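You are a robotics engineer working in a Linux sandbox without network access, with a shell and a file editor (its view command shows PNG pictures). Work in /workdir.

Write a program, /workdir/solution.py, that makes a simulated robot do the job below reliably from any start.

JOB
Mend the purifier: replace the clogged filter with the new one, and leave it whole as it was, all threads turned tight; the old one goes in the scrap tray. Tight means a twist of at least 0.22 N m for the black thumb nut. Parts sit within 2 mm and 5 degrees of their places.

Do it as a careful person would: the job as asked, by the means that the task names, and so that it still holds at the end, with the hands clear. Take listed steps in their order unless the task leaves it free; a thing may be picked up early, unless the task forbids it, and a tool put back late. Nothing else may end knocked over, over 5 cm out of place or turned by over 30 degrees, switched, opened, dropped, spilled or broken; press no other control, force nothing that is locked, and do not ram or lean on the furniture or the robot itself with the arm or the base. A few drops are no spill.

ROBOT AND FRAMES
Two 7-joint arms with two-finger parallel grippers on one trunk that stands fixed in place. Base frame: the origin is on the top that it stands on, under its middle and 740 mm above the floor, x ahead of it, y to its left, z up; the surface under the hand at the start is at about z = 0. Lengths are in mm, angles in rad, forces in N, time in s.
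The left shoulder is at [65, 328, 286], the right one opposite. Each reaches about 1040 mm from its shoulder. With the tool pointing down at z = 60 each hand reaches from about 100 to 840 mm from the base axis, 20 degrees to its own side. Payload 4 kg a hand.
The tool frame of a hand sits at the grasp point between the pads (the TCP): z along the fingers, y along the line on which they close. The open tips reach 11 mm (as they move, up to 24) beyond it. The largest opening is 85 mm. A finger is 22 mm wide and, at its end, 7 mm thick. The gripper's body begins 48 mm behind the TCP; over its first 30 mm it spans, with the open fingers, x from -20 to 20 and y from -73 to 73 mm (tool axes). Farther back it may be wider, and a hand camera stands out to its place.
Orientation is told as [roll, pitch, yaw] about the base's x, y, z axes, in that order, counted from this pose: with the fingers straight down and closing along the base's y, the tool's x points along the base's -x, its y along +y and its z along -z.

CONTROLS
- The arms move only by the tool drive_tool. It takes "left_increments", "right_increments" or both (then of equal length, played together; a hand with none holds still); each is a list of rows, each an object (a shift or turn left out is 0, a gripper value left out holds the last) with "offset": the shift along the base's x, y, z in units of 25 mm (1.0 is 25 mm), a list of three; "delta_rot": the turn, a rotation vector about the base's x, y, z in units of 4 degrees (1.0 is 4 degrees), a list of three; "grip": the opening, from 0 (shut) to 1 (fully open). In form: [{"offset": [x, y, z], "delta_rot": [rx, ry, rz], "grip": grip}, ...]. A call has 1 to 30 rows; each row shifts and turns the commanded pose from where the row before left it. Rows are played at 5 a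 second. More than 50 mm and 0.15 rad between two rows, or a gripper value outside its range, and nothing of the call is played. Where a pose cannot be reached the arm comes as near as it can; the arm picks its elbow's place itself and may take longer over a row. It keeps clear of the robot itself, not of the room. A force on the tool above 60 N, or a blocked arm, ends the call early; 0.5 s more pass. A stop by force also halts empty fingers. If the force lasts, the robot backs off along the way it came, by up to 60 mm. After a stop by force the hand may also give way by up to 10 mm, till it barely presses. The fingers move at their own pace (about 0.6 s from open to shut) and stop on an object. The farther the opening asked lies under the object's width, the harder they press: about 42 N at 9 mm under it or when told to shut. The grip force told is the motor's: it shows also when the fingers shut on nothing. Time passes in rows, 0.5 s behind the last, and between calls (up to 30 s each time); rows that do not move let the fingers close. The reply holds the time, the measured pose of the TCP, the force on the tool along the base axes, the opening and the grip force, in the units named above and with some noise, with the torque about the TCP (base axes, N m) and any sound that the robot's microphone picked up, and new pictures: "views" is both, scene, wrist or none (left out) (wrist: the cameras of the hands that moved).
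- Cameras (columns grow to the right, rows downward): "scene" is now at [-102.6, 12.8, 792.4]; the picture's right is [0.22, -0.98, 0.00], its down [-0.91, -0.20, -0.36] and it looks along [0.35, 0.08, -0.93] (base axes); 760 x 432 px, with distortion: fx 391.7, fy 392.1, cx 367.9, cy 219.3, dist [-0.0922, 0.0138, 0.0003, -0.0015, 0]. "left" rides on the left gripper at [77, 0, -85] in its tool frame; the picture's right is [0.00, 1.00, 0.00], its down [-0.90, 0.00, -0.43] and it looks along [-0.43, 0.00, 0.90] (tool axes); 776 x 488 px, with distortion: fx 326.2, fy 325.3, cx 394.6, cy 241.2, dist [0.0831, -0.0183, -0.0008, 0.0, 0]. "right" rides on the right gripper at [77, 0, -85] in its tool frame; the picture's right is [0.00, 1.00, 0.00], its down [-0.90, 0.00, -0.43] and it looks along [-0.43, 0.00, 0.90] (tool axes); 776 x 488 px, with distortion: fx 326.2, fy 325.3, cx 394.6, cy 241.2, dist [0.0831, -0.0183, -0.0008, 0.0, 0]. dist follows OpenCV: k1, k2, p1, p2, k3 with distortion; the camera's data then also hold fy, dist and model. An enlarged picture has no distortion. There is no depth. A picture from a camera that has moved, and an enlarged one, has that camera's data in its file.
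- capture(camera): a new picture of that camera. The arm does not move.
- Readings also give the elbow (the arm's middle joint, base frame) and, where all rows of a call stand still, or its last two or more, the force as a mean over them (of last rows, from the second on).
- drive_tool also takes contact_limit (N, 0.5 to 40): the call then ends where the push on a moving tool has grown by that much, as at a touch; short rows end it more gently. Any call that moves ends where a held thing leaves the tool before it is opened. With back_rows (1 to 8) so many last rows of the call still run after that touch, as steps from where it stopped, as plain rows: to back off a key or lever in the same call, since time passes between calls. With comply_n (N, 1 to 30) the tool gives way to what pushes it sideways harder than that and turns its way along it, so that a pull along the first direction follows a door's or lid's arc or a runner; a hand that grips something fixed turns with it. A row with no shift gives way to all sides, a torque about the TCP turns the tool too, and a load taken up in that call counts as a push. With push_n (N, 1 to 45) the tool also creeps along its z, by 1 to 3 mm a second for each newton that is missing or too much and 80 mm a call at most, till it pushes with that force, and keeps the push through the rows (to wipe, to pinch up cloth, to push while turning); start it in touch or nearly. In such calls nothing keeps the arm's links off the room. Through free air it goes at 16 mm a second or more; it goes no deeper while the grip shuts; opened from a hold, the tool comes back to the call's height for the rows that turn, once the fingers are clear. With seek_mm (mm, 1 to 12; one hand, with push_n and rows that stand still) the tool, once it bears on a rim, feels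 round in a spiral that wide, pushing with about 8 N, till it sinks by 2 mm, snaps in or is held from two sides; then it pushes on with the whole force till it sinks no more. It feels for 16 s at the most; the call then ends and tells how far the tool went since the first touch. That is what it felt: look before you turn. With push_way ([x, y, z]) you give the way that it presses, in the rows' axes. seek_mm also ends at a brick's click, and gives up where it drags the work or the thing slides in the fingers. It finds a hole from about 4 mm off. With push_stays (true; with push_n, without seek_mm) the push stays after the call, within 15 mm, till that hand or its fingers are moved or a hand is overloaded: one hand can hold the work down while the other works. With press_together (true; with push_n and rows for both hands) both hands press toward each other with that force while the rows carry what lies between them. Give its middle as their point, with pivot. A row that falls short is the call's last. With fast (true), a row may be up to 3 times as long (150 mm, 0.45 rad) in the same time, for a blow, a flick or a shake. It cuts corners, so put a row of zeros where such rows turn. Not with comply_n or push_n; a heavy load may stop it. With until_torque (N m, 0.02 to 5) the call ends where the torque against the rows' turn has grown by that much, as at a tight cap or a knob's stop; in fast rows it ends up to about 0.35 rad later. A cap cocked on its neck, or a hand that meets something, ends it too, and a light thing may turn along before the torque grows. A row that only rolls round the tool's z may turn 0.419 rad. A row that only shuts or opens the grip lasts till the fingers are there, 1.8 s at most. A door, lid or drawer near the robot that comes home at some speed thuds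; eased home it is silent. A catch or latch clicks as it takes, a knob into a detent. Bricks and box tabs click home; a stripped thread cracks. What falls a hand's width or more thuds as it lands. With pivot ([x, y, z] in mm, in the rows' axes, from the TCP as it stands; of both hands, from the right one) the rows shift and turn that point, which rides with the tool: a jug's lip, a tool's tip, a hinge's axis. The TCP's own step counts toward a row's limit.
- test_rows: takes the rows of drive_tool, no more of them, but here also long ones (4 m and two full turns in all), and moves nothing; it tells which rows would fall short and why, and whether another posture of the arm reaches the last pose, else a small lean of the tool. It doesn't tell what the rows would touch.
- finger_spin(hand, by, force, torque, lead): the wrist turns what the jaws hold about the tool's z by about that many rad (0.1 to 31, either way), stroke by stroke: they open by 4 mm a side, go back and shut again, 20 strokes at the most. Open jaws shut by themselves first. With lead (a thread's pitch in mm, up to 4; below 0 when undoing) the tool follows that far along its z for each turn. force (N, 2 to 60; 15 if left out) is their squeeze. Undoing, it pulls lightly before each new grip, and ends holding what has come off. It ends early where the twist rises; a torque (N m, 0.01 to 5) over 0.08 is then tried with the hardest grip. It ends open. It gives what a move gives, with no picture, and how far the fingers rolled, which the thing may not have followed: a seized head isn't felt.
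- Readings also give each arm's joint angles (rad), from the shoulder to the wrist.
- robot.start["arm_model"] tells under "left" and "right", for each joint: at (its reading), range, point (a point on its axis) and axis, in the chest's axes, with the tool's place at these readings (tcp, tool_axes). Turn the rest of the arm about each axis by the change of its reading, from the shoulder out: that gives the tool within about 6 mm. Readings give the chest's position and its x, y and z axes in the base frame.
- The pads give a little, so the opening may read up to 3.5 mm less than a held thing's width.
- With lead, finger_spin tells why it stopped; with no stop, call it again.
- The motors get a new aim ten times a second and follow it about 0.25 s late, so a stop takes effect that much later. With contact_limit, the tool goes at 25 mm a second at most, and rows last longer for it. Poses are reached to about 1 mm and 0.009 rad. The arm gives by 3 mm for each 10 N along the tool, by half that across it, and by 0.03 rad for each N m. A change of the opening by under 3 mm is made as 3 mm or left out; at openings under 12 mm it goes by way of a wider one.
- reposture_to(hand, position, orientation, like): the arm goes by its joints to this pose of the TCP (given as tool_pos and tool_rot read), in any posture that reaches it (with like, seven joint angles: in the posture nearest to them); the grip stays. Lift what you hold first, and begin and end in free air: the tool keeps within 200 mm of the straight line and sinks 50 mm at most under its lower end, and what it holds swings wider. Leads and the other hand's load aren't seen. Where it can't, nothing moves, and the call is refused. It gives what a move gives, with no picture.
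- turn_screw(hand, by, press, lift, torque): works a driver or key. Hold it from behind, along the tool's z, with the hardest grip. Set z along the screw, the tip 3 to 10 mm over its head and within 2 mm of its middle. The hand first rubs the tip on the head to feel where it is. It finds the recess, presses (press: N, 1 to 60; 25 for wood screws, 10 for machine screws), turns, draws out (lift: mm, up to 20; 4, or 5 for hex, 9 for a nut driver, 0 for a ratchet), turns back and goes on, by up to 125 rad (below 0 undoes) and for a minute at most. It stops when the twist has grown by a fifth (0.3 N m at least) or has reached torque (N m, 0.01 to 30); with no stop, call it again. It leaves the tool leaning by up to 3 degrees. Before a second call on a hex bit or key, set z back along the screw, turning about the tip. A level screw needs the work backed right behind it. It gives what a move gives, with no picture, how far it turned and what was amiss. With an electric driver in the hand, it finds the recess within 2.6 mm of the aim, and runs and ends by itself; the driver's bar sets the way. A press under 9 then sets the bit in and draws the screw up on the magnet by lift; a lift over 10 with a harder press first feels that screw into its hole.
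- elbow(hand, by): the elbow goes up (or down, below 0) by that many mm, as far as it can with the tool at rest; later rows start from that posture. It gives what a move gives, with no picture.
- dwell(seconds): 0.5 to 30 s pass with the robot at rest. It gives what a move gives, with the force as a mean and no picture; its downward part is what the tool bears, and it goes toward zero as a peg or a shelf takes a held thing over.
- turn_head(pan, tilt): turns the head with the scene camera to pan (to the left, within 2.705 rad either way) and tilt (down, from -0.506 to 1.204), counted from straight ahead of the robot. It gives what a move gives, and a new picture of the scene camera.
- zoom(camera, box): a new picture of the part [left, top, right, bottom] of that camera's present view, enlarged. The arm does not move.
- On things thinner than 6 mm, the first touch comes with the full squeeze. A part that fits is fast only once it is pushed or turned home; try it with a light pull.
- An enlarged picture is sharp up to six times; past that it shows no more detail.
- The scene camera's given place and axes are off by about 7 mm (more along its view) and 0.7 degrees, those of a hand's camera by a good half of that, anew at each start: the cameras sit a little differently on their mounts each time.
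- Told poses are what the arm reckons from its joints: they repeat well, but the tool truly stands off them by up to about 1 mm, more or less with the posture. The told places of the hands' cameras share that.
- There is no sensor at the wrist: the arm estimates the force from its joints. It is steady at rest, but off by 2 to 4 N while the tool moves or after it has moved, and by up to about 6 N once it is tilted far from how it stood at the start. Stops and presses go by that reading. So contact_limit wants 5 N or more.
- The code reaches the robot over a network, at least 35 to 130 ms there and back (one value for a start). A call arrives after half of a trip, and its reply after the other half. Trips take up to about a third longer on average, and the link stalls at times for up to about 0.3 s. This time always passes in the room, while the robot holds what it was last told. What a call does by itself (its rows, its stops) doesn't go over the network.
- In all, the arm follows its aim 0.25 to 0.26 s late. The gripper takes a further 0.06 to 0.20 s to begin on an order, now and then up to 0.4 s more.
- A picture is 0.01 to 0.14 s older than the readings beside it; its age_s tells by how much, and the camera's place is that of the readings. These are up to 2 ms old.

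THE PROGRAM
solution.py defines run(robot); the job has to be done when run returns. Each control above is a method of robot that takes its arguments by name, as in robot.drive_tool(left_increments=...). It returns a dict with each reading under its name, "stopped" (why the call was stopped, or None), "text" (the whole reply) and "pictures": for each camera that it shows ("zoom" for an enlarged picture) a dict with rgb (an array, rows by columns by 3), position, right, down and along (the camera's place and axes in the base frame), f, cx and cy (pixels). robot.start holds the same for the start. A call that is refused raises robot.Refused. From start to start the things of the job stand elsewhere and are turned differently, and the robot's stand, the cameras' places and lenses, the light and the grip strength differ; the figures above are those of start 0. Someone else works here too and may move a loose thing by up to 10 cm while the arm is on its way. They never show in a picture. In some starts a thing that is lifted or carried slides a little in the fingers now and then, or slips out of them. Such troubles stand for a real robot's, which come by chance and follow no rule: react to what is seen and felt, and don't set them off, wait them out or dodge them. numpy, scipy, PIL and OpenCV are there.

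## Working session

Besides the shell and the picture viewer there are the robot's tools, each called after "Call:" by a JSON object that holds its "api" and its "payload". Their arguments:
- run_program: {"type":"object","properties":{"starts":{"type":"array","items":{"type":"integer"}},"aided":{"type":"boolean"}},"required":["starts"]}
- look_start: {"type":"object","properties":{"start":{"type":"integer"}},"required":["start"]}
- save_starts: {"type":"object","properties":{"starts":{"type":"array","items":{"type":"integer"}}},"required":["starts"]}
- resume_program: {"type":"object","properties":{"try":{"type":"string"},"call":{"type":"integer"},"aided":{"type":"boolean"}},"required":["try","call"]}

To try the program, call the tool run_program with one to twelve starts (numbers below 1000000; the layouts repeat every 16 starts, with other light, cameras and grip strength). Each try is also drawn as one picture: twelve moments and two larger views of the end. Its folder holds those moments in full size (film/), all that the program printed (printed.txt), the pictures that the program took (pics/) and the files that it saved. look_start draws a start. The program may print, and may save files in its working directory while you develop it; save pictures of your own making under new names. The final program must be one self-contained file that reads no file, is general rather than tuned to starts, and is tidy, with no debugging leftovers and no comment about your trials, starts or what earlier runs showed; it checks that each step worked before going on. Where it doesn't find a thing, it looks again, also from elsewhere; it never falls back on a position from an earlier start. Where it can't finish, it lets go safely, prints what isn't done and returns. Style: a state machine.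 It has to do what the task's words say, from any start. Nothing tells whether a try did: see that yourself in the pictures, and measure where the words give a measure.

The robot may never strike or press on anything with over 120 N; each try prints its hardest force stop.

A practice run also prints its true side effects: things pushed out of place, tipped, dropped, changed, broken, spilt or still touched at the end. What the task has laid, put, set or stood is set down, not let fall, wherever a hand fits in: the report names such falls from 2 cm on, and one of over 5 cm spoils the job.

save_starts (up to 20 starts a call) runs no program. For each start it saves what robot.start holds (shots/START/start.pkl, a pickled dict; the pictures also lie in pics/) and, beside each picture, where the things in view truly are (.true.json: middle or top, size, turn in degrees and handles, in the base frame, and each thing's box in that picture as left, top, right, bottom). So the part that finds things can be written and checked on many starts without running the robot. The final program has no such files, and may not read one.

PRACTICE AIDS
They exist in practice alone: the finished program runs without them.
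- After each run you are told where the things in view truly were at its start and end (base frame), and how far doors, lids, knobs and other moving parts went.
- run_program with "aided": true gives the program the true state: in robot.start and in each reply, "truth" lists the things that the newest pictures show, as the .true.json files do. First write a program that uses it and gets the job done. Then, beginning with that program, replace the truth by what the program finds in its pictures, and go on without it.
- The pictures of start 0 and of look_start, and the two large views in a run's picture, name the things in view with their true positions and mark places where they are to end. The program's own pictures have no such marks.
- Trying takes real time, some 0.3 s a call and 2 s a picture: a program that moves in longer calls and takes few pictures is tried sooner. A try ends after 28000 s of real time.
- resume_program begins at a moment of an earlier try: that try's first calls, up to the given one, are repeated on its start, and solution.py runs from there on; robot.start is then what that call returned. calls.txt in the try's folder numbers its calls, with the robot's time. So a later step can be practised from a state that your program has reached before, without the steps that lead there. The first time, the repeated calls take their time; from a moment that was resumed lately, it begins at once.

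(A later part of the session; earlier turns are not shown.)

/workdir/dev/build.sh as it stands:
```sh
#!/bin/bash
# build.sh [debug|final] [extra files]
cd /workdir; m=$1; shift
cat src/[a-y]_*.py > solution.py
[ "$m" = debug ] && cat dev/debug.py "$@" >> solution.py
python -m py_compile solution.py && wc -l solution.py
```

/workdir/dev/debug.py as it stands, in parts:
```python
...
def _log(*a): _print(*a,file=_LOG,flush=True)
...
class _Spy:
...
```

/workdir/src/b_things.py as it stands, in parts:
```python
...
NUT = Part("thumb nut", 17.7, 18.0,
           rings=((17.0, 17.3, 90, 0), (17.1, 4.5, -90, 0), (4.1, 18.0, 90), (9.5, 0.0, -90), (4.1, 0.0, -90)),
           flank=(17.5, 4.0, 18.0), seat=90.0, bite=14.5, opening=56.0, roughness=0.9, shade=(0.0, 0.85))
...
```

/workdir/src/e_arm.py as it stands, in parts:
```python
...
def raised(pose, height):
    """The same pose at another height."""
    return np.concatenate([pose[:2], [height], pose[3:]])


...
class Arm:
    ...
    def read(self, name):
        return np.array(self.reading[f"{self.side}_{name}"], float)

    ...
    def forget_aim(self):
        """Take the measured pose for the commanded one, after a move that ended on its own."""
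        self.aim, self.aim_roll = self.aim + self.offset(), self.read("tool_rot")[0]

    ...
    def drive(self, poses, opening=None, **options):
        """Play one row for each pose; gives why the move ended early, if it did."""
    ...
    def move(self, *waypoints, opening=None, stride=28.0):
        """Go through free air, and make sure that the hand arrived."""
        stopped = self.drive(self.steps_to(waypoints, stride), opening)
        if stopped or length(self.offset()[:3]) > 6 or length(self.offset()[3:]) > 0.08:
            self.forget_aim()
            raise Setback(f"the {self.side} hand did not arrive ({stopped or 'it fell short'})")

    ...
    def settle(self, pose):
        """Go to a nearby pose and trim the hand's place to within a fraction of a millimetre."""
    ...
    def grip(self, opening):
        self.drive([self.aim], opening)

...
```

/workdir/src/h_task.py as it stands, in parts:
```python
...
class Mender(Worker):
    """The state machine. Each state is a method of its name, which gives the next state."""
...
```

```bash
cd /workdir; cat src/c_vision.py src/d_room.py
```

```text
# ---------------------------------------------------------------- seeing

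FAINT_EDGE = 0.005      # change per pixel of the root of the brightness
LEAST_SUPPORT = 0.5     # share of a thing's outline that has to lie on edges of the picture


class View:
    """A picture, scaled so that the grey table is about 1, with the place of its camera."""

    def __init__(self, picture, mount=None):
        rgb = np.asarray(picture["rgb"], np.float32)
        some = rgb[::4, ::4].reshape(-1, 3)
        top = some.max(1)
        grey = some[(top > 45) & (some.min(1) > 0.72 * top)]
        self.rgb = rgb / (np.median(grey, 0) if len(grey) > 200 else np.float32(120))
        self.hidden = np.zeros(rgb.shape[:2], np.uint8)
        self.told_origin = np.asarray(picture["position"], float)
        self.told_axes = np.column_stack([picture[k] for k in ("right", "down", "along")])
        self.focal = np.array([picture["f"], picture.get("fy", picture["f"])])
        self.centre = np.array([picture["cx"], picture["cy"]])
        self.dist = np.asarray(picture.get("dist", np.zeros(5)), float)
        self.grains = {}
        self.height_doubt = 8.0 if mount is None else 0.4
        self.remount(np.zeros(6) if mount is None else mount)

    def remount(self, mount):
        """Correct the camera's told place by a shift and a turn in its own axes."""
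        self.origin = self.told_origin + self.told_axes @ mount[:3]
        self.axes = self.told_axes @ Rotation.from_rotvec(mount[3:]).as_matrix()

    def project(self, points):
        """Pixels of points; those out of the lens's field land outside the picture."""
        local = (points - self.origin) @ self.axes
        depth = np.maximum(local[..., 2], 1e-6)
        x, y = np.clip(local[..., 0] / depth, -1.6, 1.6), np.clip(local[..., 1] / depth, -1.2, 1.2)
        k1, k2, p1, p2, k3 = self.dist
        r2 = x * x + y * y
        gain = 1 + r2 * (k1 + r2 * (k2 + r2 * k3))
        u = x * gain + 2 * p1 * x * y + p2 * (r2 + 2 * x * x)
        v = y * gain + 2 * p2 * x * y + p1 * (r2 + 2 * y * y)
        return np.where(local[..., 2:] > 1.0, np.stack([u, v], -1) * self.focal + self.centre, -1000.0)

    def scale(self, point):
        """Pixels per millimetre at a point."""
        return self.focal[0] / length(point - self.origin)

    def hide(self, points):
        """Leave out of account what lies behind the convex body with these corners."""
        cv2.fillConvexPoly(self.hidden, cv2.convexHull(self.project(points).astype(np.int32)), 1)

    def hide_part(self, part, place, margin=3.0):
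        ends = [(part.radius + margin) * circle(16) + end * (part.height / 2 + margin) * UP for end in (-1, 1)]
        self.hide(place.position + np.vstack(ends) @ place.axes.T)

    def colour(self, pixels):
        """The middling colour at a two-dimensional array of pixels."""
        colours, visible = self.sample(pixels)
        return np.median(colours[visible | ~visible.any()], 0)

    def sample(self, pixels, image=None):
        """Colours at a two-dimensional array of pixels, and which of them are in plain sight."""
        pixels = pixels.astype(np.float32)
        image = self.rgb if image is None else image
        values = cv2.remap(image, pixels, None, cv2.INTER_LINEAR, borderMode=cv2.BORDER_REPLICATE)
        return values, cv2.remap(self.hidden, pixels, None, cv2.INTER_NEAREST, borderValue=1) == 0

    def agreement(self, pixels, across, blur):
        """From -1 to 1: whether clear edges near the pixels lie square to the directions `across`."""
        if blur not in self.grains:
            soft = cv2.GaussianBlur(np.sqrt(self.rgb), (0, 0), 0.8)
            down, right = np.gradient(soft, axis=(0, 1))
            products = np.dstack([(a * b).mean(-1) for a, b in ((right, right), (down, down), (right, down))])
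            xx, yy, xy = np.moveaxis(cv2.GaussianBlur(products, (0, 0), blur), -1, 0)
            self.grains[blur] = np.dstack([xx - yy, 2 * xy]) / (xx + yy + FAINT_EDGE ** 2)[..., None]
        grain, visible = self.sample(pixels, self.grains[blur])
        x, y = across.T
        return grain[..., 0] * (x * x - y * y) + grain[..., 1] * 2 * x * y, visible


def traced(view, thing, place):
    """A thing's outline: its points, their pixels, the directions out across it there, and which show."""
    points, directions, seen = thing.outline(place, view.origin)
    pixels = view.project(points)
    along = view.project(points + 0.3 * directions) - pixels
    along /= length(along)[:, None] + 1e-9
    return points, pixels, np.stack([-along[:, 1], along[:, 0]], 1), seen


def correlate(image, kernel):
    return cv2.filter2D(image.astype(np.float32), -1, kernel.astype(np.float32),
                        borderType=cv2.BORDER_CONSTANT)


def peaks(score, least, most, apart):
    """Indices of the highest scores that lie so many cells apart."""
    score = score.copy()
    for _ in range(most):
        row, column = np.unravel_index(score.argmax(), score.shape)
        if score[row, column] > least:
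            yield row, column
        score[max(row - apart, 0):row + apart, max(column - apart, 0):column + apart] = least


def guess_slab(view, slab, centre, reach):
    """Rough places at which the picture shows a patch of the slab's colour and shape."""
    step = 3.0
    grid = level_grid(centre * FLAT, reach + 100, step)
    colours, visible = view.sample(view.project(grid + slab.rim * UP))
    brightest = colours.max(-1)
    visible &= brightest > 0.15
    likeness = np.clip((colours @ slab.tint / (brightest + 0.1) - 0.08) / 0.2, 0, 1)
    likeness = np.where(visible, likeness - 0.35, 0.0)
    window = level_grid(np.zeros(3), 115, step)
    yaws = np.arange(0, math.pi / (2 if slab.half[0] == slab.half[1] else 1), math.radians(6))
    scores = []
    for yaw in yaws:
        distance = slab.distance(Place(np.zeros(3), yaw), window)
        inside = (distance < 0) & (length(window) >= slab.covered)
        margin = (distance > 0) & (distance < 14)
        scores.append(correlate(likeness, inside / inside.sum() - margin / margin.sum()))
    best, which = np.max(scores, 0), np.argmax(scores, 0)
    return [Place(grid[index], yaws[which[index]]) for index in peaks(best, 0.2, 8, 14)]


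def guess_part(view, part, centre, reach, attitudes, floor):
    """Rough places at which the picture shows the part's edges and colour.

    `attitudes` are the pairs of yaw and tilt to try; `floor` gives the height of what lies under points.
    """
    step, tile = 2.0, min(reach, 40.0)
    for middle in level_grid(centre * FLAT, reach - tile, 2 * tile).reshape(-1, 3):
        grid = level_grid(middle, tile, step)
        grid[..., 2] = floor(grid)
        if view.scale(middle) < 0.35 or not view.sample(view.project(grid + part.height * UP))[1].any():
            continue
        blur = max(1.0, round(step * view.scale(middle)) / 2)
        guesses = []
        for yaw, tilt in attitudes:
            place = part.resting(middle, floor(middle), yaw, tilt)
            points, _, across, seen = traced(view, part, place)
            middles = grid + part.rise(tilt) * UP
            pixels = view.project(middles.reshape(-1, 1, 3) + (points - place.position)[seen][::2])
            agreement, visible = view.agreement(pixels, across[seen][::2], blur)
            score = (agreement * visible).sum(1) / np.maximum(visible.sum(1), 0.6 * visible.shape[1])
            score = score.reshape(grid.shape[:2])
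            guesses += [Place(middles[index], yaw, tilt, score[index]) for index in peaks(score, 0.25, 3, 3)]
        guesses.sort(key=lambda guess: -guess.support)
        likely = (guess for guess in guesses if has_colour_of(view, part, guess))
        yield from itertools.islice(likely, 2 + len(attitudes) // 2)


def warmth(colour):
    return (colour[0] - colour[2]) / (colour.max() + 0.1)


def has_colour_of(view, part, place):
    """Whether the colours at a place are the part's own, not those of a print or of another part."""
    rim = cv2.convexHull(traced(view, part, place)[1].astype(np.float32))[:, 0]
    middle = rim.mean(0)
    body = view.colour(middle + np.multiply.outer([0.55, 0.7, 0.8], rim - middle))
    around = view.colour(middle + np.multiply.outer([1.3, 1.6], rim - middle))
    if part.underside(place) < 15 and warmth(around) < -0.25:
        return False
    return (part.warmth[0] < warmth(body) < part.warmth[1]
            and part.shade[0] * around.mean() < body.mean() < part.shade[1] * around.mean())


def right_way_round(view, part, place):
    """False for a nut that is taken to be upright but shows its brass boss, or the other way round."""
    if part is not NUT or place.lying:
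        return True
    brass = warmth(view.colour(view.project(place.position + 9 * UP + 6.8 * circle(24)[None]))) > 0.22
    return brass != place.upright


def match_edges(view, thing, place, reach):
    """For each point of the outline, the picture's edge within `reach` pixels across it.

    Gives the edges' pixels, the directions across them, which were found and which were in sight.
    """
    _, pixels, across, seen = traced(view, thing, place)
    along = across[:, ::-1] * [1, -1]
    steps = np.arange(-reach - 2, reach + 2.1, 0.5)
    lines = pixels[:, None] + across[:, None] * steps[:, None]
    samples = [view.sample(lines + along[:, None] * side) for side in (-1.5, 0.0, 1.5)]
    colours, visible = np.mean([s[0] for s in samples], 0), samples[1][1]
    if thing.tint:
        slope, faintest = -ndimage.gaussian_filter1d(colours @ thing.tint, 1.6, axis=1, order=1), 0.015
    else:
        change = ndimage.gaussian_filter1d(np.sqrt(colours), 1.6, axis=1, order=1)
        slope, faintest = np.sqrt((change ** 2).mean(-1)), 0.003
    before, here, after = slope[:, 3:-5], slope[:, 4:-4], slope[:, 5:-3]
    merit = np.where((here > before) & (here >= after), here, 0.0) * np.exp(-(steps[4:-4] / reach) ** 2)
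    rows, best = np.arange(len(pixels)), merit.argmax(1)
    before, here, after = before[rows, best], here[rows, best], after[rows, best]
    between = np.clip(0.5 * (before - after) / np.minimum(before - 2 * here + after, -1e-9), -1, 1)
    edges = pixels + across * (steps[best + 4] + 0.5 * between)[:, None]
    seen &= visible[:, len(steps) // 2 - 4:len(steps) // 2 + 5].all(1)
    found = seen & (merit[rows, best] > 0) & (here > faintest)
    found &= view.agreement(edges[None], across, 1.0)[0][0] > 0.3
    return edges, across, found, seen


def edge_misses(view, thing, place, matched):
    """How many pixels each point of the outline lies off its matched edge."""
    edges, across, found, _ = matched
    return np.sum((view.project(thing.outline(place, view.origin)[0]) - edges) * across, 1) * found


def softened(misses, softness):
    """Misses in which those far over `softness` count for little."""
    misses = np.concatenate(misses) / softness
    return np.sign(misses) * np.sqrt(np.log1p(misses ** 2)) * softness


def fit(view, thing, start, doubt):
    """The place near `start` at which the thing's outline lies best on the picture's edges.

    `doubt` tells how far x, y, z, yaw and tilt may be off.
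    """
    def place(state):
        return Place(state[:3], *state[3:])

    def residuals(state):
        misses = softened([edge_misses(view, thing, place(state), matched)], max(0.5, reach / 4))
        return np.append(misses / (2 * slack), (state - origin) / doubt)

    state = origin = np.append(start.position, [start.yaw, start.tilt])
    slack = max(1.0, thing.roughness * view.scale(start.position))
    for reach in np.array([6.0, 4.0, 2.5]) + 2 * (slack - 1):
        matched = match_edges(view, thing, place(state), reach)
        state = least_squares(residuals, state, x_scale=doubt, max_nfev=10).x
    _, across, found, seen = matched = match_edges(view, thing, place(state), reach)
    close = found & (np.abs(edge_misses(view, thing, place(state), matched)) < slack)
    weights = (across @ circle(16)[:8, :2].T) ** 2      # edges are wanted in every direction
    return Place(state[:3], *state[3:], np.min(close @ weights / np.maximum(seen @ weights, 8.0)))


def find(view, thing, centre, reach, attitudes=None, floor=None):
    """The places near the centre at which the picture shows a thing, the likeliest first."""
    if thing.tint:
        guesses = guess_slab(view, thing, centre, reach)
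    else:
        guesses = guess_part(view, thing, centre, reach, attitudes, floor)
    places = []
    for guess in guesses:
        yaw_doubt = 0.3 if thing.tint or guess.lying else 1e-3
        place = fit(view, thing, guess, np.array([8.0, 8.0, view.height_doubt, yaw_doubt, 1e-3]))
        sight = place.position - view.origin
        place.position = view.origin + sight * (guess.position - view.origin)[2] / sight[2]
        place.tilt = guess.tilt
        if place.support >= LEAST_SUPPORT and (thing.tint or right_way_round(view, thing, place)):
            places.append(place)
    return sorted(places, key=lambda place: length(place.position - centre) / 2000 - place.support)


def calibrate(views, places):
    """A hand camera's mount error and the housing's place, from views of it from several sides.

    Also gives the worst view's typical miss in pixels.
    """
    matched = [match_edges(view, HOUSING, place, 2.5) for view, place in zip(views, places)]
    state = np.concatenate([np.zeros(6), places[0].position[:2], [places[0].yaw]])
    scale = np.array([6.0, 6.0, 6.0, 0.012, 0.012, 0.012, 5.0, 5.0, 0.05])

    def housing(state):
        return Place(np.append(state[6:8], 0.0), state[8])

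    def misses(state):
        for view in views:
            view.remount(state[:6])
        return [edge_misses(view, HOUSING, housing(state), found) for view, found in zip(views, matched)]

    for softness in (5.0, 1.0, 0.4):
        state = least_squares(lambda s: np.append(softened(misses(s), softness), s[:6] / scale[:6]), state,
                              x_scale=scale, max_nfev=30).x
    return state[:6], housing(state), max(np.percentile(np.abs(miss), 70) for miss in misses(state))


# ---------------------------------------------------------------- the room

def tool_axes(poses):
    """Tool axes of poses, each given as [x, y, z, yaw, lean about the closing axis]."""
    poses = np.asarray(poses)
    matrices = Rotation.from_euler("yz", poses.reshape(-1, 5)[:, [4, 3]]).as_matrix()
    return (matrices @ TOOL_DOWN).reshape(*poses.shape[:-1], 3, 3)


def finger_reach(gap):
    """How far the fingertips stand beyond the grasp point."""
    return 25.0 - gap ** 2 / 640


def hand_balls(gap):
    """Balls that cover the hand, its camera and the wrist: x, y, z in the tool's axes, and radius."""
    half, tip = gap / 2, finger_reach(gap)
    finger = np.array([[6, half + 3, tip - 5, 5], [-6, half + 3, tip - 5, 5], [0, half + 7, tip - 22, 11],
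                       [0, half + 11, -25, 15], [0, 0.4 * half + 38, -60, 20]])
    body = [[78, 0, -95, 30], [0, 0, -90, 44], [0, 0, -140, 46], [0, 0, -195, 48], [0, 0, -250, 48],
            [0, 0, -310, 52]]
    return np.vstack([finger, finger * [1, -1, 1, 1], body])


class Room:
    """Where the table is bare, and what the hand has to keep clear of."""

    STEP, LAYER = 4.0, 14.0
    REACH = 520.0
    CENTRE = np.array([150.0, 0.0, 0.0])
    CLUTTER_FOOT, CLUTTER_SLOPE, CLUTTER_TOP, CLUTTER_MARGIN = 40.0, 3.2, 280.0, 5.0

    def __init__(self, view, places, shoulders):
        """Map the table from a view of the scene; `places` tells where the job's things are."""
        self.places = places
        self.posts = [(np.zeros(3), 46.0, 230.0), (230 * UP, 40.0, 900.0)]    # foot, radius, top
        self.posts += [(shoulder * FLAT, 48.0, 330.0) for shoulder in shoulders]
        self.grid = level_grid(self.CENTRE, self.REACH, self.STEP)
        for thing, place in places.items():
            rim = (thing.outline(place, view.origin)[0] - place.position) * FLAT * 1.2 + place.position * FLAT
            view.hide(np.vstack([rim, rim + (thing.top(place) + 8) * UP]))
        view.hide(places[HOUSING].position + 110 * UP + 30 * circle(12))
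        pixels = view.project(self.grid)
        known = cv2.remap(view.hidden, pixels.astype(np.float32), None, cv2.INTER_NEAREST) > 0
        for foot, radius, _ in self.posts:
            if foot[2] == 0:
                view.hide(np.vstack([foot + (radius + 12) * circle(12) + z * UP for z in (0, 330)]))
        visible = view.sample(pixels)[1]
        samples = [view.sample(view.project(self.grid + offset))[0] for offset in 1.4 * circle(4)]
        colours = cv2.GaussianBlur(np.mean(samples, 0), (0, 0), 0.7)
        light = colours.mean(-1)
        change = np.hypot(*np.gradient(np.log(light + 0.05), self.STEP))
        plain = visible & (change < 0.011) & (np.ptp(colours, axis=-1) < 0.18 * light)
        labels, _ = ndimage.label(ndimage.binary_opening(plain, iterations=2))
        beside = labels[ndimage.binary_dilation(known, iterations=4) & (labels > 0)]
        counts = np.bincount(beside, minlength=1)
        table = np.isin(labels, np.flatnonzero(counts > 0.15 * counts.max())) & (labels > 0)
        level = np.median(light[table]) if table.any() else 1.0
        bare = self.opened(self.closed(table | known, 10), 10)
        tall = self.opened(self.closed(visible & ~bare & (light > 0.6 * level), 30), 30) & ~bare
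        self.bare_depth = self.depth(bare) - self.depth(~bare)
        self.clutter_distance = self.distance_from_clutter(tall, view.origin)

    def shift(self, offset):
        self.grid = self.grid + offset

    def distance_from_clutter(self, tall, eye):
        """Distances, layer by layer, from what fills the cells that tall things hide from the eye.

        Such things are taken to rise steeply from the edge that faces the eye.
        """
        away = (self.grid - eye) * FLAT
        away /= length(away)[..., None] + 1e-9
        heights = np.arange(0, 2 * self.CLUTTER_TOP, self.LAYER)
        setbacks = np.maximum(heights - self.CLUTTER_FOOT, 0) / self.CLUTTER_SLOPE
        filled = np.dstack([tall & (self.at(1.0 * tall, self.grid - setback * away) > 0.5) for setback in setbacks])
        filled[..., heights > self.CLUTTER_TOP] = False
        filled[0, 0, 0] = True
        return ndimage.distance_transform_edt(~filled, (self.STEP, self.STEP, self.LAYER))

    def depth(self, mask):
        """How far each cell lies inside the mask."""
        return ndimage.distance_transform_edt(mask) * self.STEP

    def opened(self, mask, radius):
        return self.depth(self.depth(mask) <= radius) <= radius

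    def closed(self, mask, radius):
        return ~self.opened(~mask, radius)

    def at(self, field, points):
        cells = (points - self.grid[0, 0]) / [self.STEP, self.STEP, self.LAYER]
        return ndimage.map_coordinates(field, np.moveaxis(cells, -1, 0)[:field.ndim], order=1, mode="nearest")

    def clearance(self, poses, gap, worked_on=()):
        """The least distance between the hand at each pose and anything but the parts worked on."""
        hand = hand_balls(gap)
        balls = poses[..., None, :3] + np.einsum("...ij,bj->...bi", tool_axes(poses), hand[:, :3])
        height = balls[..., 2]
        gaps = [self.at(self.clutter_distance, balls) - self.CLUTTER_MARGIN]
        for foot, radius, top in self.posts:
            aside = length((balls - foot) * FLAT) - radius
            gaps.append(np.maximum(aside, np.maximum(height - top, foot[2] - height)))
        blocks = [(thing.distance(place, balls), thing.top(place), thing is TRAY)
                  for thing, place in self.places.items() if thing not in worked_on]
        blocks.append((length((balls - self.places[HOUSING].position) * FLAT) - ROD_RADIUS, ROD_TOP, False))
        for aside, top, hollow in blocks:
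            aside = np.abs(aside + 2) - 2 if hollow else aside
            gaps.append(np.hypot(np.maximum(aside, 0), np.maximum(height - top, 0)))
        gaps.append(np.where(hand[:, 3] >= 20, height, np.inf))
        return (np.min(gaps, 0) - hand[:, 3]).min(-1)

    def parking_spots(self, part, shoulder):
        """Bare spots for a part: first those that are roomy, handy for an arm and near the purifier."""
        points = self.grid[::3, ::3].reshape(-1, 3)
        free = [self.at(self.bare_depth, points) - 10, self.at(self.clutter_distance, points) - 35]
        free += [length(points - foot) - radius - 30 for foot, radius, _ in self.posts]
        apart = {thing: thing.distance(place, points) for thing, place in self.places.items() if thing is not part}
        free = np.min(free + list(apart.values()), 0) - part.radius
        way = length(points - self.places[HOUSING].position)
        merit = np.minimum(free, 50) - 0.12 * way
        merit -= 0.5 * np.maximum(np.abs(length(points - shoulder * FLAT) - 460) - 170, 0)
        for thing, distance in apart.items():
            if isinstance(thing, Part):
                merit -= 0.5 * np.maximum(80 + part.radius - distance, 0)
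        merit[(free < 12) | (way > 380)] = -np.inf
        while merit.max() > -np.inf:
            spot = points[merit.argmax()]
            yield spot
            merit[length(points - spot) < 45] = -np.inf

    def lookouts(self, start):
        """Points from above which all of the bare table can be seen, the nearest first."""
        points = self.grid[20::45, 20::45].reshape(-1, 3)
        points = points[self.at(self.bare_depth, points) > -60]
        return sorted(points, key=lambda point: length(point - start * FLAT))
```

```bash
cd /workdir; cat dev/debug.py; cat dev/show.sh; cat /tmp/x.py; ls runs | tail -20
```

```text
# ======================= development wrapper (not part of the final program)
import pickle as _pk, time as _time, traceback as _tb
_LOG=open('log.txt','w'); _DATA=[]; _M=[None]
_NAMES={HOUSING:'blue purifier housing',TRAY:'scrap tray',NUT:'black thumb nut',GUARD:'steel filter guard',OLD_FILTER:'clogged filter',NEW_FILTER:'new filter'}
_SH={'blue purifier housing':'H','black thumb nut':'N','steel filter guard':'G','clogged filter':'O','new filter':'F','scrap tray':'T'}
def _log(*a): _print(*a,file=_LOG,flush=True)
_print=print
def print(*a,**k):
    _log('PRINT',*a); _print(*a,**k)
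def _n(v): return '['+' '.join(f'{x:g}' for x in np.round(v,2))+']'
class _Spy:
    def __init__(s,r): s._r=r; s.start=r.start; s.Refused=r.Refused; s.n=0; s.truth={}; s.side='right'
    def __getattr__(s,name):
        def f(**k):
            try: rep=getattr(s._r,name)(**k)
            except s.Refused as e: _log('REFUSED',name,e); raise
            s.n+=1
            a={x:(f'{len(v)}r' if x.endswith('increments') else v) for x,v in k.items() if x not in('hand','like','orientation','position')}
            s.side=side=k.get('hand') or ('left' if 'left_increments' in k else 'right' if 'right_increments' in k else s.side)
            if name=='test_rows': _log(s.n,'  test',rep['text'][:130].replace('\n',' ') if 'fall short' in rep['text'] else 'ok')
            elif name in('capture','zoom','turn_head'):
                s.truth={t['name']:t for t in rep.get('truth') or []}
                _log(s.n,name[:4],' '.join(f"{_SH[n]}{_n(t['centre'][:2])}z{t['foot_top_z'][0]:.0f}y{t['yaw']:.0f}"+(f"TILT{t['tilt']}" if t['tilt'] else '') for n,t in s.truth.items() if n in _SH))
            else:
                g=lambda x:rep[side+'_'+x]
                _log(s.n,f"t{rep['time_s']:.0f}",name[:6],side[0],' '.join(f'{x}={v}' for x,v in a.items()).replace(side+'_increments=',''),_n(g('tool_pos')),_n(g('tool_rot')),'F',_n(g('contact_force')),'Mz',g('moment')[2],'gap',g('finger_gap'),'q7',round(g('joint angles')[6],1),rep.get('fingers rolled',''),('STOP '+rep['stopped'][:150]) if rep['stopped'] else '',('SOUND '+rep['text'][rep['text'].index('sound'):][:60]) if 'sound' in rep['text'] else '')
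            return rep
        return f
_find=find
def find(view,thing,centre,reach,*a,**k):
    t0=_time.time(); P=_find(view,thing,centre,reach,*a,**k); t=_M[0].robot.truth.get(_NAMES[thing]); p=P[0] if P else None
    err=None if (p is None or t is None) else _n(np.round(p.position-np.array(t['centre'])*(FLAT if thing.tint else 1),1))
    _log('   FIND',thing.name,f'r{reach:.0f}','none' if p is None else f'{_n(np.round(p.position,1))} yaw {math.degrees(p.yaw):.0f} tilt {math.degrees(p.tilt):.0f} sup {p.support:.2f} n{len(P)}','err',err,f'{_time.time()-t0:.1f}s')
    _DATA.append(dict(n=_M[0].robot.n,thing=thing.name,centre=np.array(centre),reach=reach,truth=t,all=_M[0].robot.truth,mount=_M[0].arm.mount,hidden=np.packbits(view.hidden),cam=view.told_origin))
    return P
_cal=calibrate
def calibrate(v,p):
    r=_cal(v,p); _log('   CAL',np.round(r[0][:3],1),np.round(np.degrees(r[0][3:]),2),np.round(r[1].position,1),round(r[2],2)); return r
_cl=Arm.check_load
def _check_load(s,view):
    a=(s.load.middle.copy(),s.load.slant); _cl(s,view); t=_M[0].robot.truth.get(_NAMES[s.load.part])
    _log('   LOAD',s.load.part.name,'CHANGED '+_n(s.load.middle-a[0])+f' {s.load.slant-a[1]:.2f}' if (s.load.middle!=a[0]).any() else '','err',t and _n(np.round(s.load.place(s.pose).position-t['centre'],1)),t and t['tilt'])
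Arm.check_load=_check_load
def _traced(cls,name):
    f=getattr(cls,name)
    def g(s,*a,**k):
        r=f(s,*a,**k); _log('   RES',name,r if r is None else round(float(r),2)); return r
    setattr(cls,name,g)
_traced(Bench,'nut_height'); _traced(Worker,'lower'); _traced(Bench,'observe')
def _wrap(name):
    f=getattr(Mender,name)
    def g(s): _log('=====',name,[p.name for p in s.bench.stack]); return f(s)
    setattr(Mender,name,g)
for _s in State:
    if _s is not State.DONE: _wrap(_s.name.lower())
def _setup(m): pass
def run(robot):
    m=_M[0]=Mender(_Spy(robot))
    try: _setup(m); m.run()
    except Exception: _log(_tb.format_exc()); _print(_tb.format_exc()[-700:])
    _pk.dump(_DATA,open('finds.pkl','wb'))
    if m.room is not None: _pk.dump(dict(grid=m.room.grid[0,0],bare=m.room.bare_depth.astype('f2'),clutter=m.room.clutter_distance[...,0].astype('f2')),open('room.pkl','wb'))
#!/bin/bash
for d in "$@"; do echo "## $d $(grep -cE '^[0-9]' $d/log.txt) calls"; grep -E "PRINT|REFUSED|CHANGED|Traceback|Error|FIND.*r130 none|TILT|SOUND|nut_height" $d/log.txt | cut -c1-200 | uniq | head -${N:-25}; done

def run(robot):
    m=_M[0]=Mender(_Spy(robot)); arm=m.arms[1]; r=m.robot
    def cap(): r.capture(camera='right')
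    cap()
    for k in range(3):
        s=arm.call("finger_spin", hand=arm.side, by=6.0, force=12.0, lead=1.25, torque=0.07); arm.forget_aim(); _log(arm.reading['text'][:400]); cap()
        if s: break
    m.arm=arm
    arm.settle(np.array([231.4,61.2,119,arm.aim[3]-arm.read('joint angles')[6]+0.5,0]))
    for k in range(3):
        m.twist_nut(-0.7); cap()
021_start6
021_start7
022_start7
023_start1
023_start10
023_start11
023_start13
023_start14
023_start15
023_start2
023_start3
023_start4
023_start5
023_start8
023_start9
024_start4
025_start3
026_start3
027_start0
028_start0
```

```bash
cd /workdir; sed -n '/^18[0-9] /,$p' runs/023_start15/log.txt | cut -c1-230 | head -60; echo; cat runs/028_start0/log.txt | cut -c1-230
```

```text
180 t746 finger_spin r by=25.0 force=20.0 lead=1.25 torque=0.25 [72.8, 187.4, 122.9] [-0.004, -0.005, 1.686] F [-2.0, -0.8, -1.2] Mz 0.06 gap 53.5 0.1 q [1.8, 0.7, 0.4, 1.5, -0.3, 1.0, -2.8] 7.33 
181 t812 finger_spin r by=25.0 force=20.0 lead=1.25 torque=0.25 [73.2, 188.6, 122.9] [-0.002, 0.004, 1.681] F [-1.5, 0.2, 1.3] Mz -0.07 gap 53.2 0.1 q [1.8, 0.7, 0.4, 1.5, -0.3, 1.0, -2.8] 7.33 
182 t877 finger_spin r by=25.0 force=20.0 lead=1.25 torque=0.25 [74.3, 189.7, 123.8] [0.01, 0.012, 1.679] F [0.0, 0.7, -0.9] Mz -0.12 gap 53.2 0.0 q [1.8, 0.7, 0.4, 1.5, -0.3, 1.0, -2.8] 7.33 
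183 t898 finger_spin r by=25.0 force=20.0 lead=1.25 torque=0.25 [74.2, 189.4, 123.5] [0.022, 0.001, 2.859] F [-1.0, -0.3, -0.6] Mz 0.03 gap 53.2 0.0 q [1.6, 0.7, 0.1, 1.5, -0.1, 1.0, -1.8] 0.716 STOP the twist at the wrist rose to
184 t899 drive_tool r 3 rows [73.8, 189.3, 165.4] [-0.001, 0.005, 2.861] F [0.0, 1.5, -0.9] Mz -0.03 gap 55.9 0.0 q [1.6, 0.6, 0.1, 1.5, -0.1, 1.1, -1.8]  
185   test every row is in reach
186 t900 drive_tool r 3 rows [72.9, 186.6, 165.3] [0.0, 0.003, 2.667] F [-0.5, 1.5, 0.7] Mz 0.07 gap 55.9 0.0 q [1.6, 0.6, 0.1, 1.5, -0.1, 1.1, -1.9]  
187 capture {'camera': 'right'} purhou:[74.0, 189.0]z0y-112 newfil:[74.0, 189.0]z34y-16 filgua:[74.0, 189.0]z34y-119 thunut:[74.0, 189.0]z90y-179 scrtra:[137.0, -24.0]z0y82
   FIND purifier housing [74.5, 188.5, 0.0] yaw 66 sup 0.90 err [0.5, -0.5, 0.0] 0.1s
188 t902 drive_tool r 3 rows [74.2, 188.6, 141.9] [0.0, 0.003, 2.668] F [-0.4, 1.1, 0.0] Mz 0.04 gap 55.9 0.0 q [1.6, 0.6, 0.1, 1.5, -0.1, 1.0, -1.9]  
189 t904 drive_tool r 9 rows contact_limit=10.0 [74.3, 188.4, 119.0] [0.0, 0.003, 2.668] F [0.1, 2.5, -0.8] Mz -0.03 gap 55.9 0.0 q [1.6, 0.7, 0.1, 1.5, -0.1, 0.9, -1.9]  
190 t906 drive_tool r 1 rows [74.6, 188.9, 119.0] [0.0, 0.003, 2.668] F [1.2, 3.1, -1.2] Mz 0.04 gap 36.0 36.0 q [1.6, 0.7, 0.1, 1.5, -0.1, 0.9, -1.9]  
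191 t908 dwell r seconds=2.0 [74.6, 188.9, 119.0] [0.002, 0.003, 2.668] F [1.6, 3.9, -1.2] Mz 0.05 gap 36.0 36.2 q [1.6, 0.7, 0.1, 1.5, -0.1, 1.0, -1.9]  
192 t909 drive_tool r 3 rows push_n=10.0 [73.9, 188.9, 118.1] [-0.005, 0.0, 2.588] F [0.1, -2.0, 11.1] Mz 0.12 gap 36.0 35.7 q [1.6, 0.7, 0.2, 1.5, -0.1, 0.9, -2.0]  
193 t912 dwell r seconds=2.0 [73.9, 188.9, 118.1] [-0.003, 0.0, 2.583] F [-0.1, -1.4, 9.8] Mz -0.06 gap 36.0 35.8 q [1.6, 0.7, 0.2, 1.5, -0.1, 0.9, -2.0]  
194 t913 drive_tool r 3 rows push_n=10.0 [73.9, 189.2, 117.4] [-0.004, 0.001, 2.498] F [-2.2, 1.1, 8.3] Mz 0.12 gap 35.5 36.4 q [1.6, 0.7, 0.2, 1.5, -0.1, 0.9, -2.1]  
195 t916 dwell r seconds=2.0 [73.9, 189.2, 117.4] [-0.003, 0.002, 2.492] F [-2.5, 1.4, 8.4] Mz -0.07 gap 35.5 35.9 q [1.6, 0.7, 0.2, 1.5, -0.1, 0.9, -2.1]  
196 t917 drive_tool r 3 rows push_n=10.0 [73.8, 189.3, 116.8] [-0.006, -0.002, 2.412] F [-0.1, 1.7, 8.1] Mz 0.23 gap 35.2 35.9 q [1.7, 0.7, 0.2, 1.5, -0.2, 0.9, -2.1]  
197 t919 dwell r seconds=2.0 [73.9, 189.4, 116.7] [-0.003, -0.002, 2.405] F [-0.4, 0.7, 9.1] Mz 0.01 gap 34.8 35.5 q [1.7, 0.7, 0.2, 1.5, -0.2, 0.9, -2.2]  
198 t921 drive_tool r 1 rows [74.5, 188.0, 111.4] [0.003, 0.003, 2.405] F [-1.1, 1.5, 0.8] Mz 0.07 gap 55.9 0.0 q [1.7, 0.7, 0.2, 1.5, -0.2, 0.9, -2.2]  
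199 t924 dwell r seconds=2.0 [74.4, 188.1, 111.6] [0.003, 0.003, 2.405] F [-1.1, 1.6, 0.6] Mz 0.07 gap 55.9 0.0 q [1.7, 0.7, 0.2, 1.5, -0.2, 0.9, -2.2]  
===== withdraw
200 t926 drive_tool r 7 rows [74.7, 188.5, 255.7] [0.002, 0.003, 2.405] F [-0.4, 0.0, -0.4] Mz -0.1 gap 60.0 0.0 q [1.7, 0.5, 0.2, 1.3, -0.1, 1.3, -2.2]  
201 capture {'camera': 'right'} purhou:[75.0, 189.0]z0y-112 newfil:[74.0, 189.0]z34y-16 filgua:[74.0, 189.0]z34y-119 thunut:[75.0, 189.0]z90y-179 scrtra:[137.0, -24.0]z0y82
PRINT The purifier is mended.

1 capt H[231 62]z0y-73 F[231 62]z34y58 G[232 62]z34y-72 N[231 62]z90y-57 O[226 -160]z4y-73 T[226 -160]z0y-54
2 t637 finger r by=6.0 force=12.0 lead=1.25 torque=0.07 [230.7 61.1 119.3] [0 0 1.28] F [0.8 -1.7 -0.3] Mz 0.14 gap 53.5 q7 -2.7 0.192 STOP the twist at the wrist rose to the torque asked for 
time_s: 637.1
left_tool_pos: [399.9, 330.1, 616.0]
left_tool_rot: [0.004, 0.501, -3.138]
left_contact_force: [-0.1, 0.5, 2.3]
left_mean force: [-0.16, 0.5, 2.3]
left_moment: [-0.36, 0.14, 0.05]
left_finger_gap: 20.1
left_grasp_force: 0.0
left_joint angles: [0.028, -0.15, 0.026, 1.091, 0.003, 1.7, -0.002]
left_elbow: [-3.0, 337.1, 701.9]
right_tool_pos: [230.7, 61.1, 119.3]
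right_tool_rot: [0.0, 0.
3 capt H[231 62]z0y-73 F[231 62]z34y58 G[232 62]z34y-72 N[231 62]z90y-71 O[226 -160]z4y-73 T[226 -160]z0y-54
4 t643 drive_ r 27r [231.7 61.5 119.6] [0 0 -1.82] F [-0.2 -1 0.9] Mz -0.12 gap 53.5 q7 -0.1   
5 t645 drive_ r 1r [230.9 61.4 119.4] [0 0 -1.82] F [0.6 -0.5 0.8] Mz -0.12 gap 36.0 q7 -0.1   
6 t646 drive_ r 3r push_n=15.0 [230.9 61.4 119.4] [0 0 -1.82] F [-0.9 -4.7 15.7] Mz -0.09 gap 36.0 q7 -0.1   
7 t649 drive_ r 10r push_n=15.0 until_torque=0.36 [231.5 62.4 117.2] [0 0 -2.28] F [-0.1 -2.5 1.9] Mz -0.2 gap 34.6 q7 -0.5  STOP stopped in row 8 (right hand): the torque grew by the amount asked; the commanded pose is now the me
8 t651 drive_ r 1r [231.1 62 120.5] [0 0 -2.28] F [0.1 -1.8 -1.3] Mz -0.09 gap 56.1 q7 -0.5   
9 t652 drive_ r 5r [232.2 61.7 119] [-0 0 -1.81] F [-0.1 -0.5 0.5] Mz 0.14 gap 56.1 q7 -0.1   
10 t653 drive_ r 1r [232.1 61.7 118.8] [-0 0 -1.82] F [-0.2 -0.6 0.4] Mz 0.13 gap 56.1 q7 -0.1   
11 t654 drive_ r 1r [230.8 60.7 118.9] [-0 0 -1.82] F [0.1 -1.3 -0.8] Mz 0.14 gap 56.1 q7 -0.1   
12 t654 drive_ r 1r [230.9 60.8 119] [-0 0 -1.82] F [0.2 -1.3 -0.6] Mz 0.14 gap 56.1 q7 -0.1   
13 capt H[231 62]z0y-73 F[231 62]z34y58 G[232 62]z34y-72 N[231 62]z90y-86 O[226 -160]z4y-73 T[226 -160]z0y-54
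14 t656 drive_ r 1r [230.9 61.8 119] [-0 0 -1.81] F [0.7 -2.2 -0.3] Mz 0.12 gap 35.3 q7 -0.1   
15 t657 drive_ r 3r push_n=15.0 [230.9 61.8 119] [-0 0 -1.81] F [-1.1 -7.4 17.3] Mz 0.23 gap 35.3 q7 -0.1   
16 t659 drive_ r 10r push_n=15.0 until_torque=0.36 [230.9 61.8 118.9] [0 0 -2.02] F [0 -1.9 1.3] Mz -0.04 gap 35.3 q7 -0.2  STOP stopped in row 4 (right hand): the torque grew by the amount asked; the commanded pose is now the mea
17 t660 drive_ r 1r [230.9 61.7 121.9] [0 0 -2.02] F [1.2 -1.2 -0.3] Mz 0.07 gap 56.1 q7 -0.2   
18 t661 drive_ r 3r [231.4 61.1 119.2] [0 0 -1.82] F [0.6 -0.4 -0.6] Mz 0.08 gap 56.1 q7 -0.1   
19 capt H[231 62]z0y-73 F[231 62]z34y58 G[232 62]z34y-72 N[231 62]z90y-98 O[226 -160]z4y-73 T[226 -160]z0y-54
20 t663 drive_ r 1r [230.6 61.6 119] [-0 0 -1.82] F [-2 0.9 -0.5] Mz 0.08 gap 35.6 q7 -0.1   
21 t664 drive_ r 3r push_n=15.0 [230.7 61.6 119] [-0 0 -1.82] F [-4 -5.5 17.9] Mz 0.06 gap 35.6 q7 -0.1   
22 t666 drive_ r 10r push_n=15.0 until_torque=0.36 [230.9 62.4 117.5] [0 0 -1.98] F [-1 -0.9 0.2] Mz -0.11 gap 34.6 q7 -0.2  STOP stopped in row 3 (right hand): the torque grew by the amount asked; the commanded pose is now the me
23 t667 drive_ r 1r [231.2 62.4 120.6] [-0 0 -1.98] F [0.9 -1.2 0.4] Mz -0.1 gap 56.1 q7 -0.2   
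24 t668 drive_ r 3r [231.3 61.1 119.1] [0 0 -1.82] F [0.4 -0.7 0.6] Mz 0.04 gap 56.1 q7 -0.1   
25 capt H[231 62]z0y-72 F[231 62]z34y59 G[231 62]z34y-72 N[231 62]z90y-98 O[226 -160]z4y-73 T[226 -160]z0y-54
```

```bash
cd /workdir; cat > /tmp/x.py <<'EOF'

def run(robot):
    m=_M[0]=Mender(_Spy(robot)); arm=m.arms[1]; r=m.robot
    def cap(): r.capture(camera='right')
    m.arm=arm
    cap()
    base=np.array([74.3,188.6,119,arm.aim[3]-arm.read('joint angles')[6]+0.3,0])
    arm.settle(base)
    def stroke(angle,push,tq,n=10):
        start=base.copy()
        arm.grip(0.0)
        k=dict(push_n=push) if push else {}
        if push: arm.drive([start]*3,**k)
        s=arm.drive([start+[0,0,0,sh*angle,0] for sh in np.linspace(0,1,n+1)[1:]],until_torque=tq,**k)
        arm.forget_aim()
        arm.drive([raised(arm.aim,arm.aim[2]+3)],NUT.opening); arm.forget_aim()
        arm.move(start); cap()
    stroke(0.9,8,2.0)
    for push,tq in ((8,0.3),(8,0.36),(8,0.42),(8,0.5),(8,0.6),(15,0.5),(0,0.5)):
        _log('---',push,tq); stroke(-0.7,push,tq)
    _log('--- undo'); stroke(0.9,8,2.0)
EOF
dev/build.sh debug /tmp/x.py
```

```text
1666 solution.py
```

Call:
{"api": "resume_program", "payload": {"try": "023_start15", "call": 189, "aided": true}}

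```text
start 15: the program crashed; ended at 907 s after 2 calls; force stops 0; side effects: none; picture: runs/029_start15/film.png
truly, at the start (base frame, mm): blue purifier housing middle [72.0, 187.0, 51.0], turned -111.0 degrees; new filter middle [228.0, 146.0, 20.0], turned -20.0 degrees; steel filter guard middle [72.0, 187.0, 62.0], turned -111.0 degrees; black thumb nut middle [72.0, 187.0, 99.0], turned -111.0 degrees; scrap top [137.0, -24.0, 4.0], turned 82.0 degrees; leaflet middle [466.0, 720.0, 133.0], turned -90.0 degrees; leaflet middle [461.0, 107.0, 133.0], turned -110.0 degrees; small white push button middle [303.0, 480.0, 18.0], turned -90.0 degrees; blue push button middle [228.0, 515.0, 18.0], turned -90.0 degrees; wooden controller case middle [178.0, 720.0, 29.0], turned -90.0 degrees; yellow push button middle [228.0, 445.0, 18.0], turned -90.0 degrees; scrap tray middle [137.0, -24.0, 18.0], turned 82.0 degrees; yellow push button middle [68.0, 515.0, 18.0], turned -90.0 degrees; steel joystick unit middle [248.0, 955.0, 36.0], turned -85.0 degrees
truly, at the end (base frame, mm): blue purifier housing middle [74.0, 189.0, 51.0], turned -112.0 degrees; new filter middle [74.0, 189.0, 54.0], turned -16.0 degrees; steel filter guard middle [74.0, 189.0, 62.0], turned -119.0 degrees; black thumb nut middle [74.0, 189.0, 99.0], turned -179.0 degrees; clogged filter middle [137.0, -24.0, 24.0], turned -107.0 degrees; scrap top [137.0, -24.0, 4.0], turned 82.0 degrees; scrap tray middle [137.0, -24.0, 18.0], turned 82.0 degrees; yellow push button middle [68.0, 515.0, 18.0], turned -90.0 degrees; blue push button middle [228.0, 515.0, 18.0], turned -90.0 degrees; small white push button middle [303.0, 480.0, 18.0], turned -90.0 degrees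; leaflet middle [461.0, 107.0, 133.0], turned -110.0 degrees
Traceback (most recent call last):
  File "solution.py", line 1653, in run
    arm.settle(base)
    ~~~~~~~~~~^^^^^^
  File "solution.py", line 801, in settle
    self.move(pose, stride=20.0)
    ~~~~~~~~~^^^^^^^^^^^^^^^^^^^
  File "solution.py", line 791, in move
    raise Setback(f"the {self.side} hand did not arrive ({stopped or 'it fell short'})")
<run_path>.Setback: the right hand did not arrive (it fell short)
```

```bash
cd /workdir; cat runs/029_start15/log.txt | cut -c1-230
```

```text
1 capt H[74 189]z0y-112 F[74 189]z34y-16 G[74 189]z34y-119 N[74 189]z90y-179 T[137 -24]z0y82
2 t907 drive_ r 19r [74.7 188.3 118.9] [0 -0 -2.26] F [-1.8 2.8 0.5] Mz 0.07 gap 55.9 q7 -0.8   
```

```bash
cd /workdir; sed -i "s/arm.aim\[3\]-arm.read('joint angles')\[6\]+0.3/arm.aim[3]/" /tmp/x.py; dev/build.sh debug /tmp/x.py
```

```text
1666 solution.py
```

Call:
{"api": "resume_program", "payload": {"try": "023_start15", "call": 189, "aided": true}}

```text
start 15: the program ran to its end; ended at 976 s after 57 calls; force stops 0; side effects: none; picture: runs/030_start15/film.png
truly, at the start (base frame, mm): blue purifier housing middle [72.0, 187.0, 51.0], turned -111.0 degrees; new filter middle [228.0, 146.0, 20.0], turned -20.0 degrees; steel filter guard middle [72.0, 187.0, 62.0], turned -111.0 degrees; black thumb nut middle [72.0, 187.0, 99.0], turned -111.0 degrees; scrap top [137.0, -24.0, 4.0], turned 82.0 degrees; leaflet middle [466.0, 720.0, 133.0], turned -90.0 degrees; leaflet middle [461.0, 107.0, 133.0], turned -110.0 degrees; small white push button middle [303.0, 480.0, 18.0], turned -90.0 degrees; blue push button middle [228.0, 515.0, 18.0], turned -90.0 degrees; wooden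 controller case middle [178.0, 720.0, 29.0], turned -90.0 degrees; yellow push button middle [228.0, 445.0, 18.0], turned -90.0 degrees; scrap tray middle [137.0, -24.0, 18.0], turned 82.0 degrees; yellow push button middle [68.0, 515.0, 18.0], turned -90.0 degrees; steel joystick unit middle [248.0, 955.0, 36.0], turned -85.0 degrees
truly, at the end (base frame, mm): blue purifier housing middle [74.0, 189.0, 51.0], turned -120.0 degrees; new filter middle [74.0, 189.0, 54.0], turned -25.0 degrees; steel filter guard middle [73.0, 189.0, 62.0], turned -127.0 degrees; black thumb nut middle [74.0, 189.0, 99.0], turned -172.0 degrees; clogged filter middle [137.0, -24.0, 24.0], turned -107.0 degrees; scrap top [137.0, -24.0, 4.0], turned 82.0 degrees; scrap tray middle [137.0, -24.0, 18.0], turned 82.0 degrees; blue push button middle [148.0, 445.0, 18.0], turned -90.0 degrees; yellow push button middle [68.0, 515.0, 18.0], turned -90.0 degrees; blue push button middle [228.0, 515.0, 18.0], turned -90.0 degrees; small white push button middle [303.0, 480.0, 18.0], turned -90.0 degrees; leaflet middle [461.0, 107.0, 133.0], turned -110.0 degrees
```

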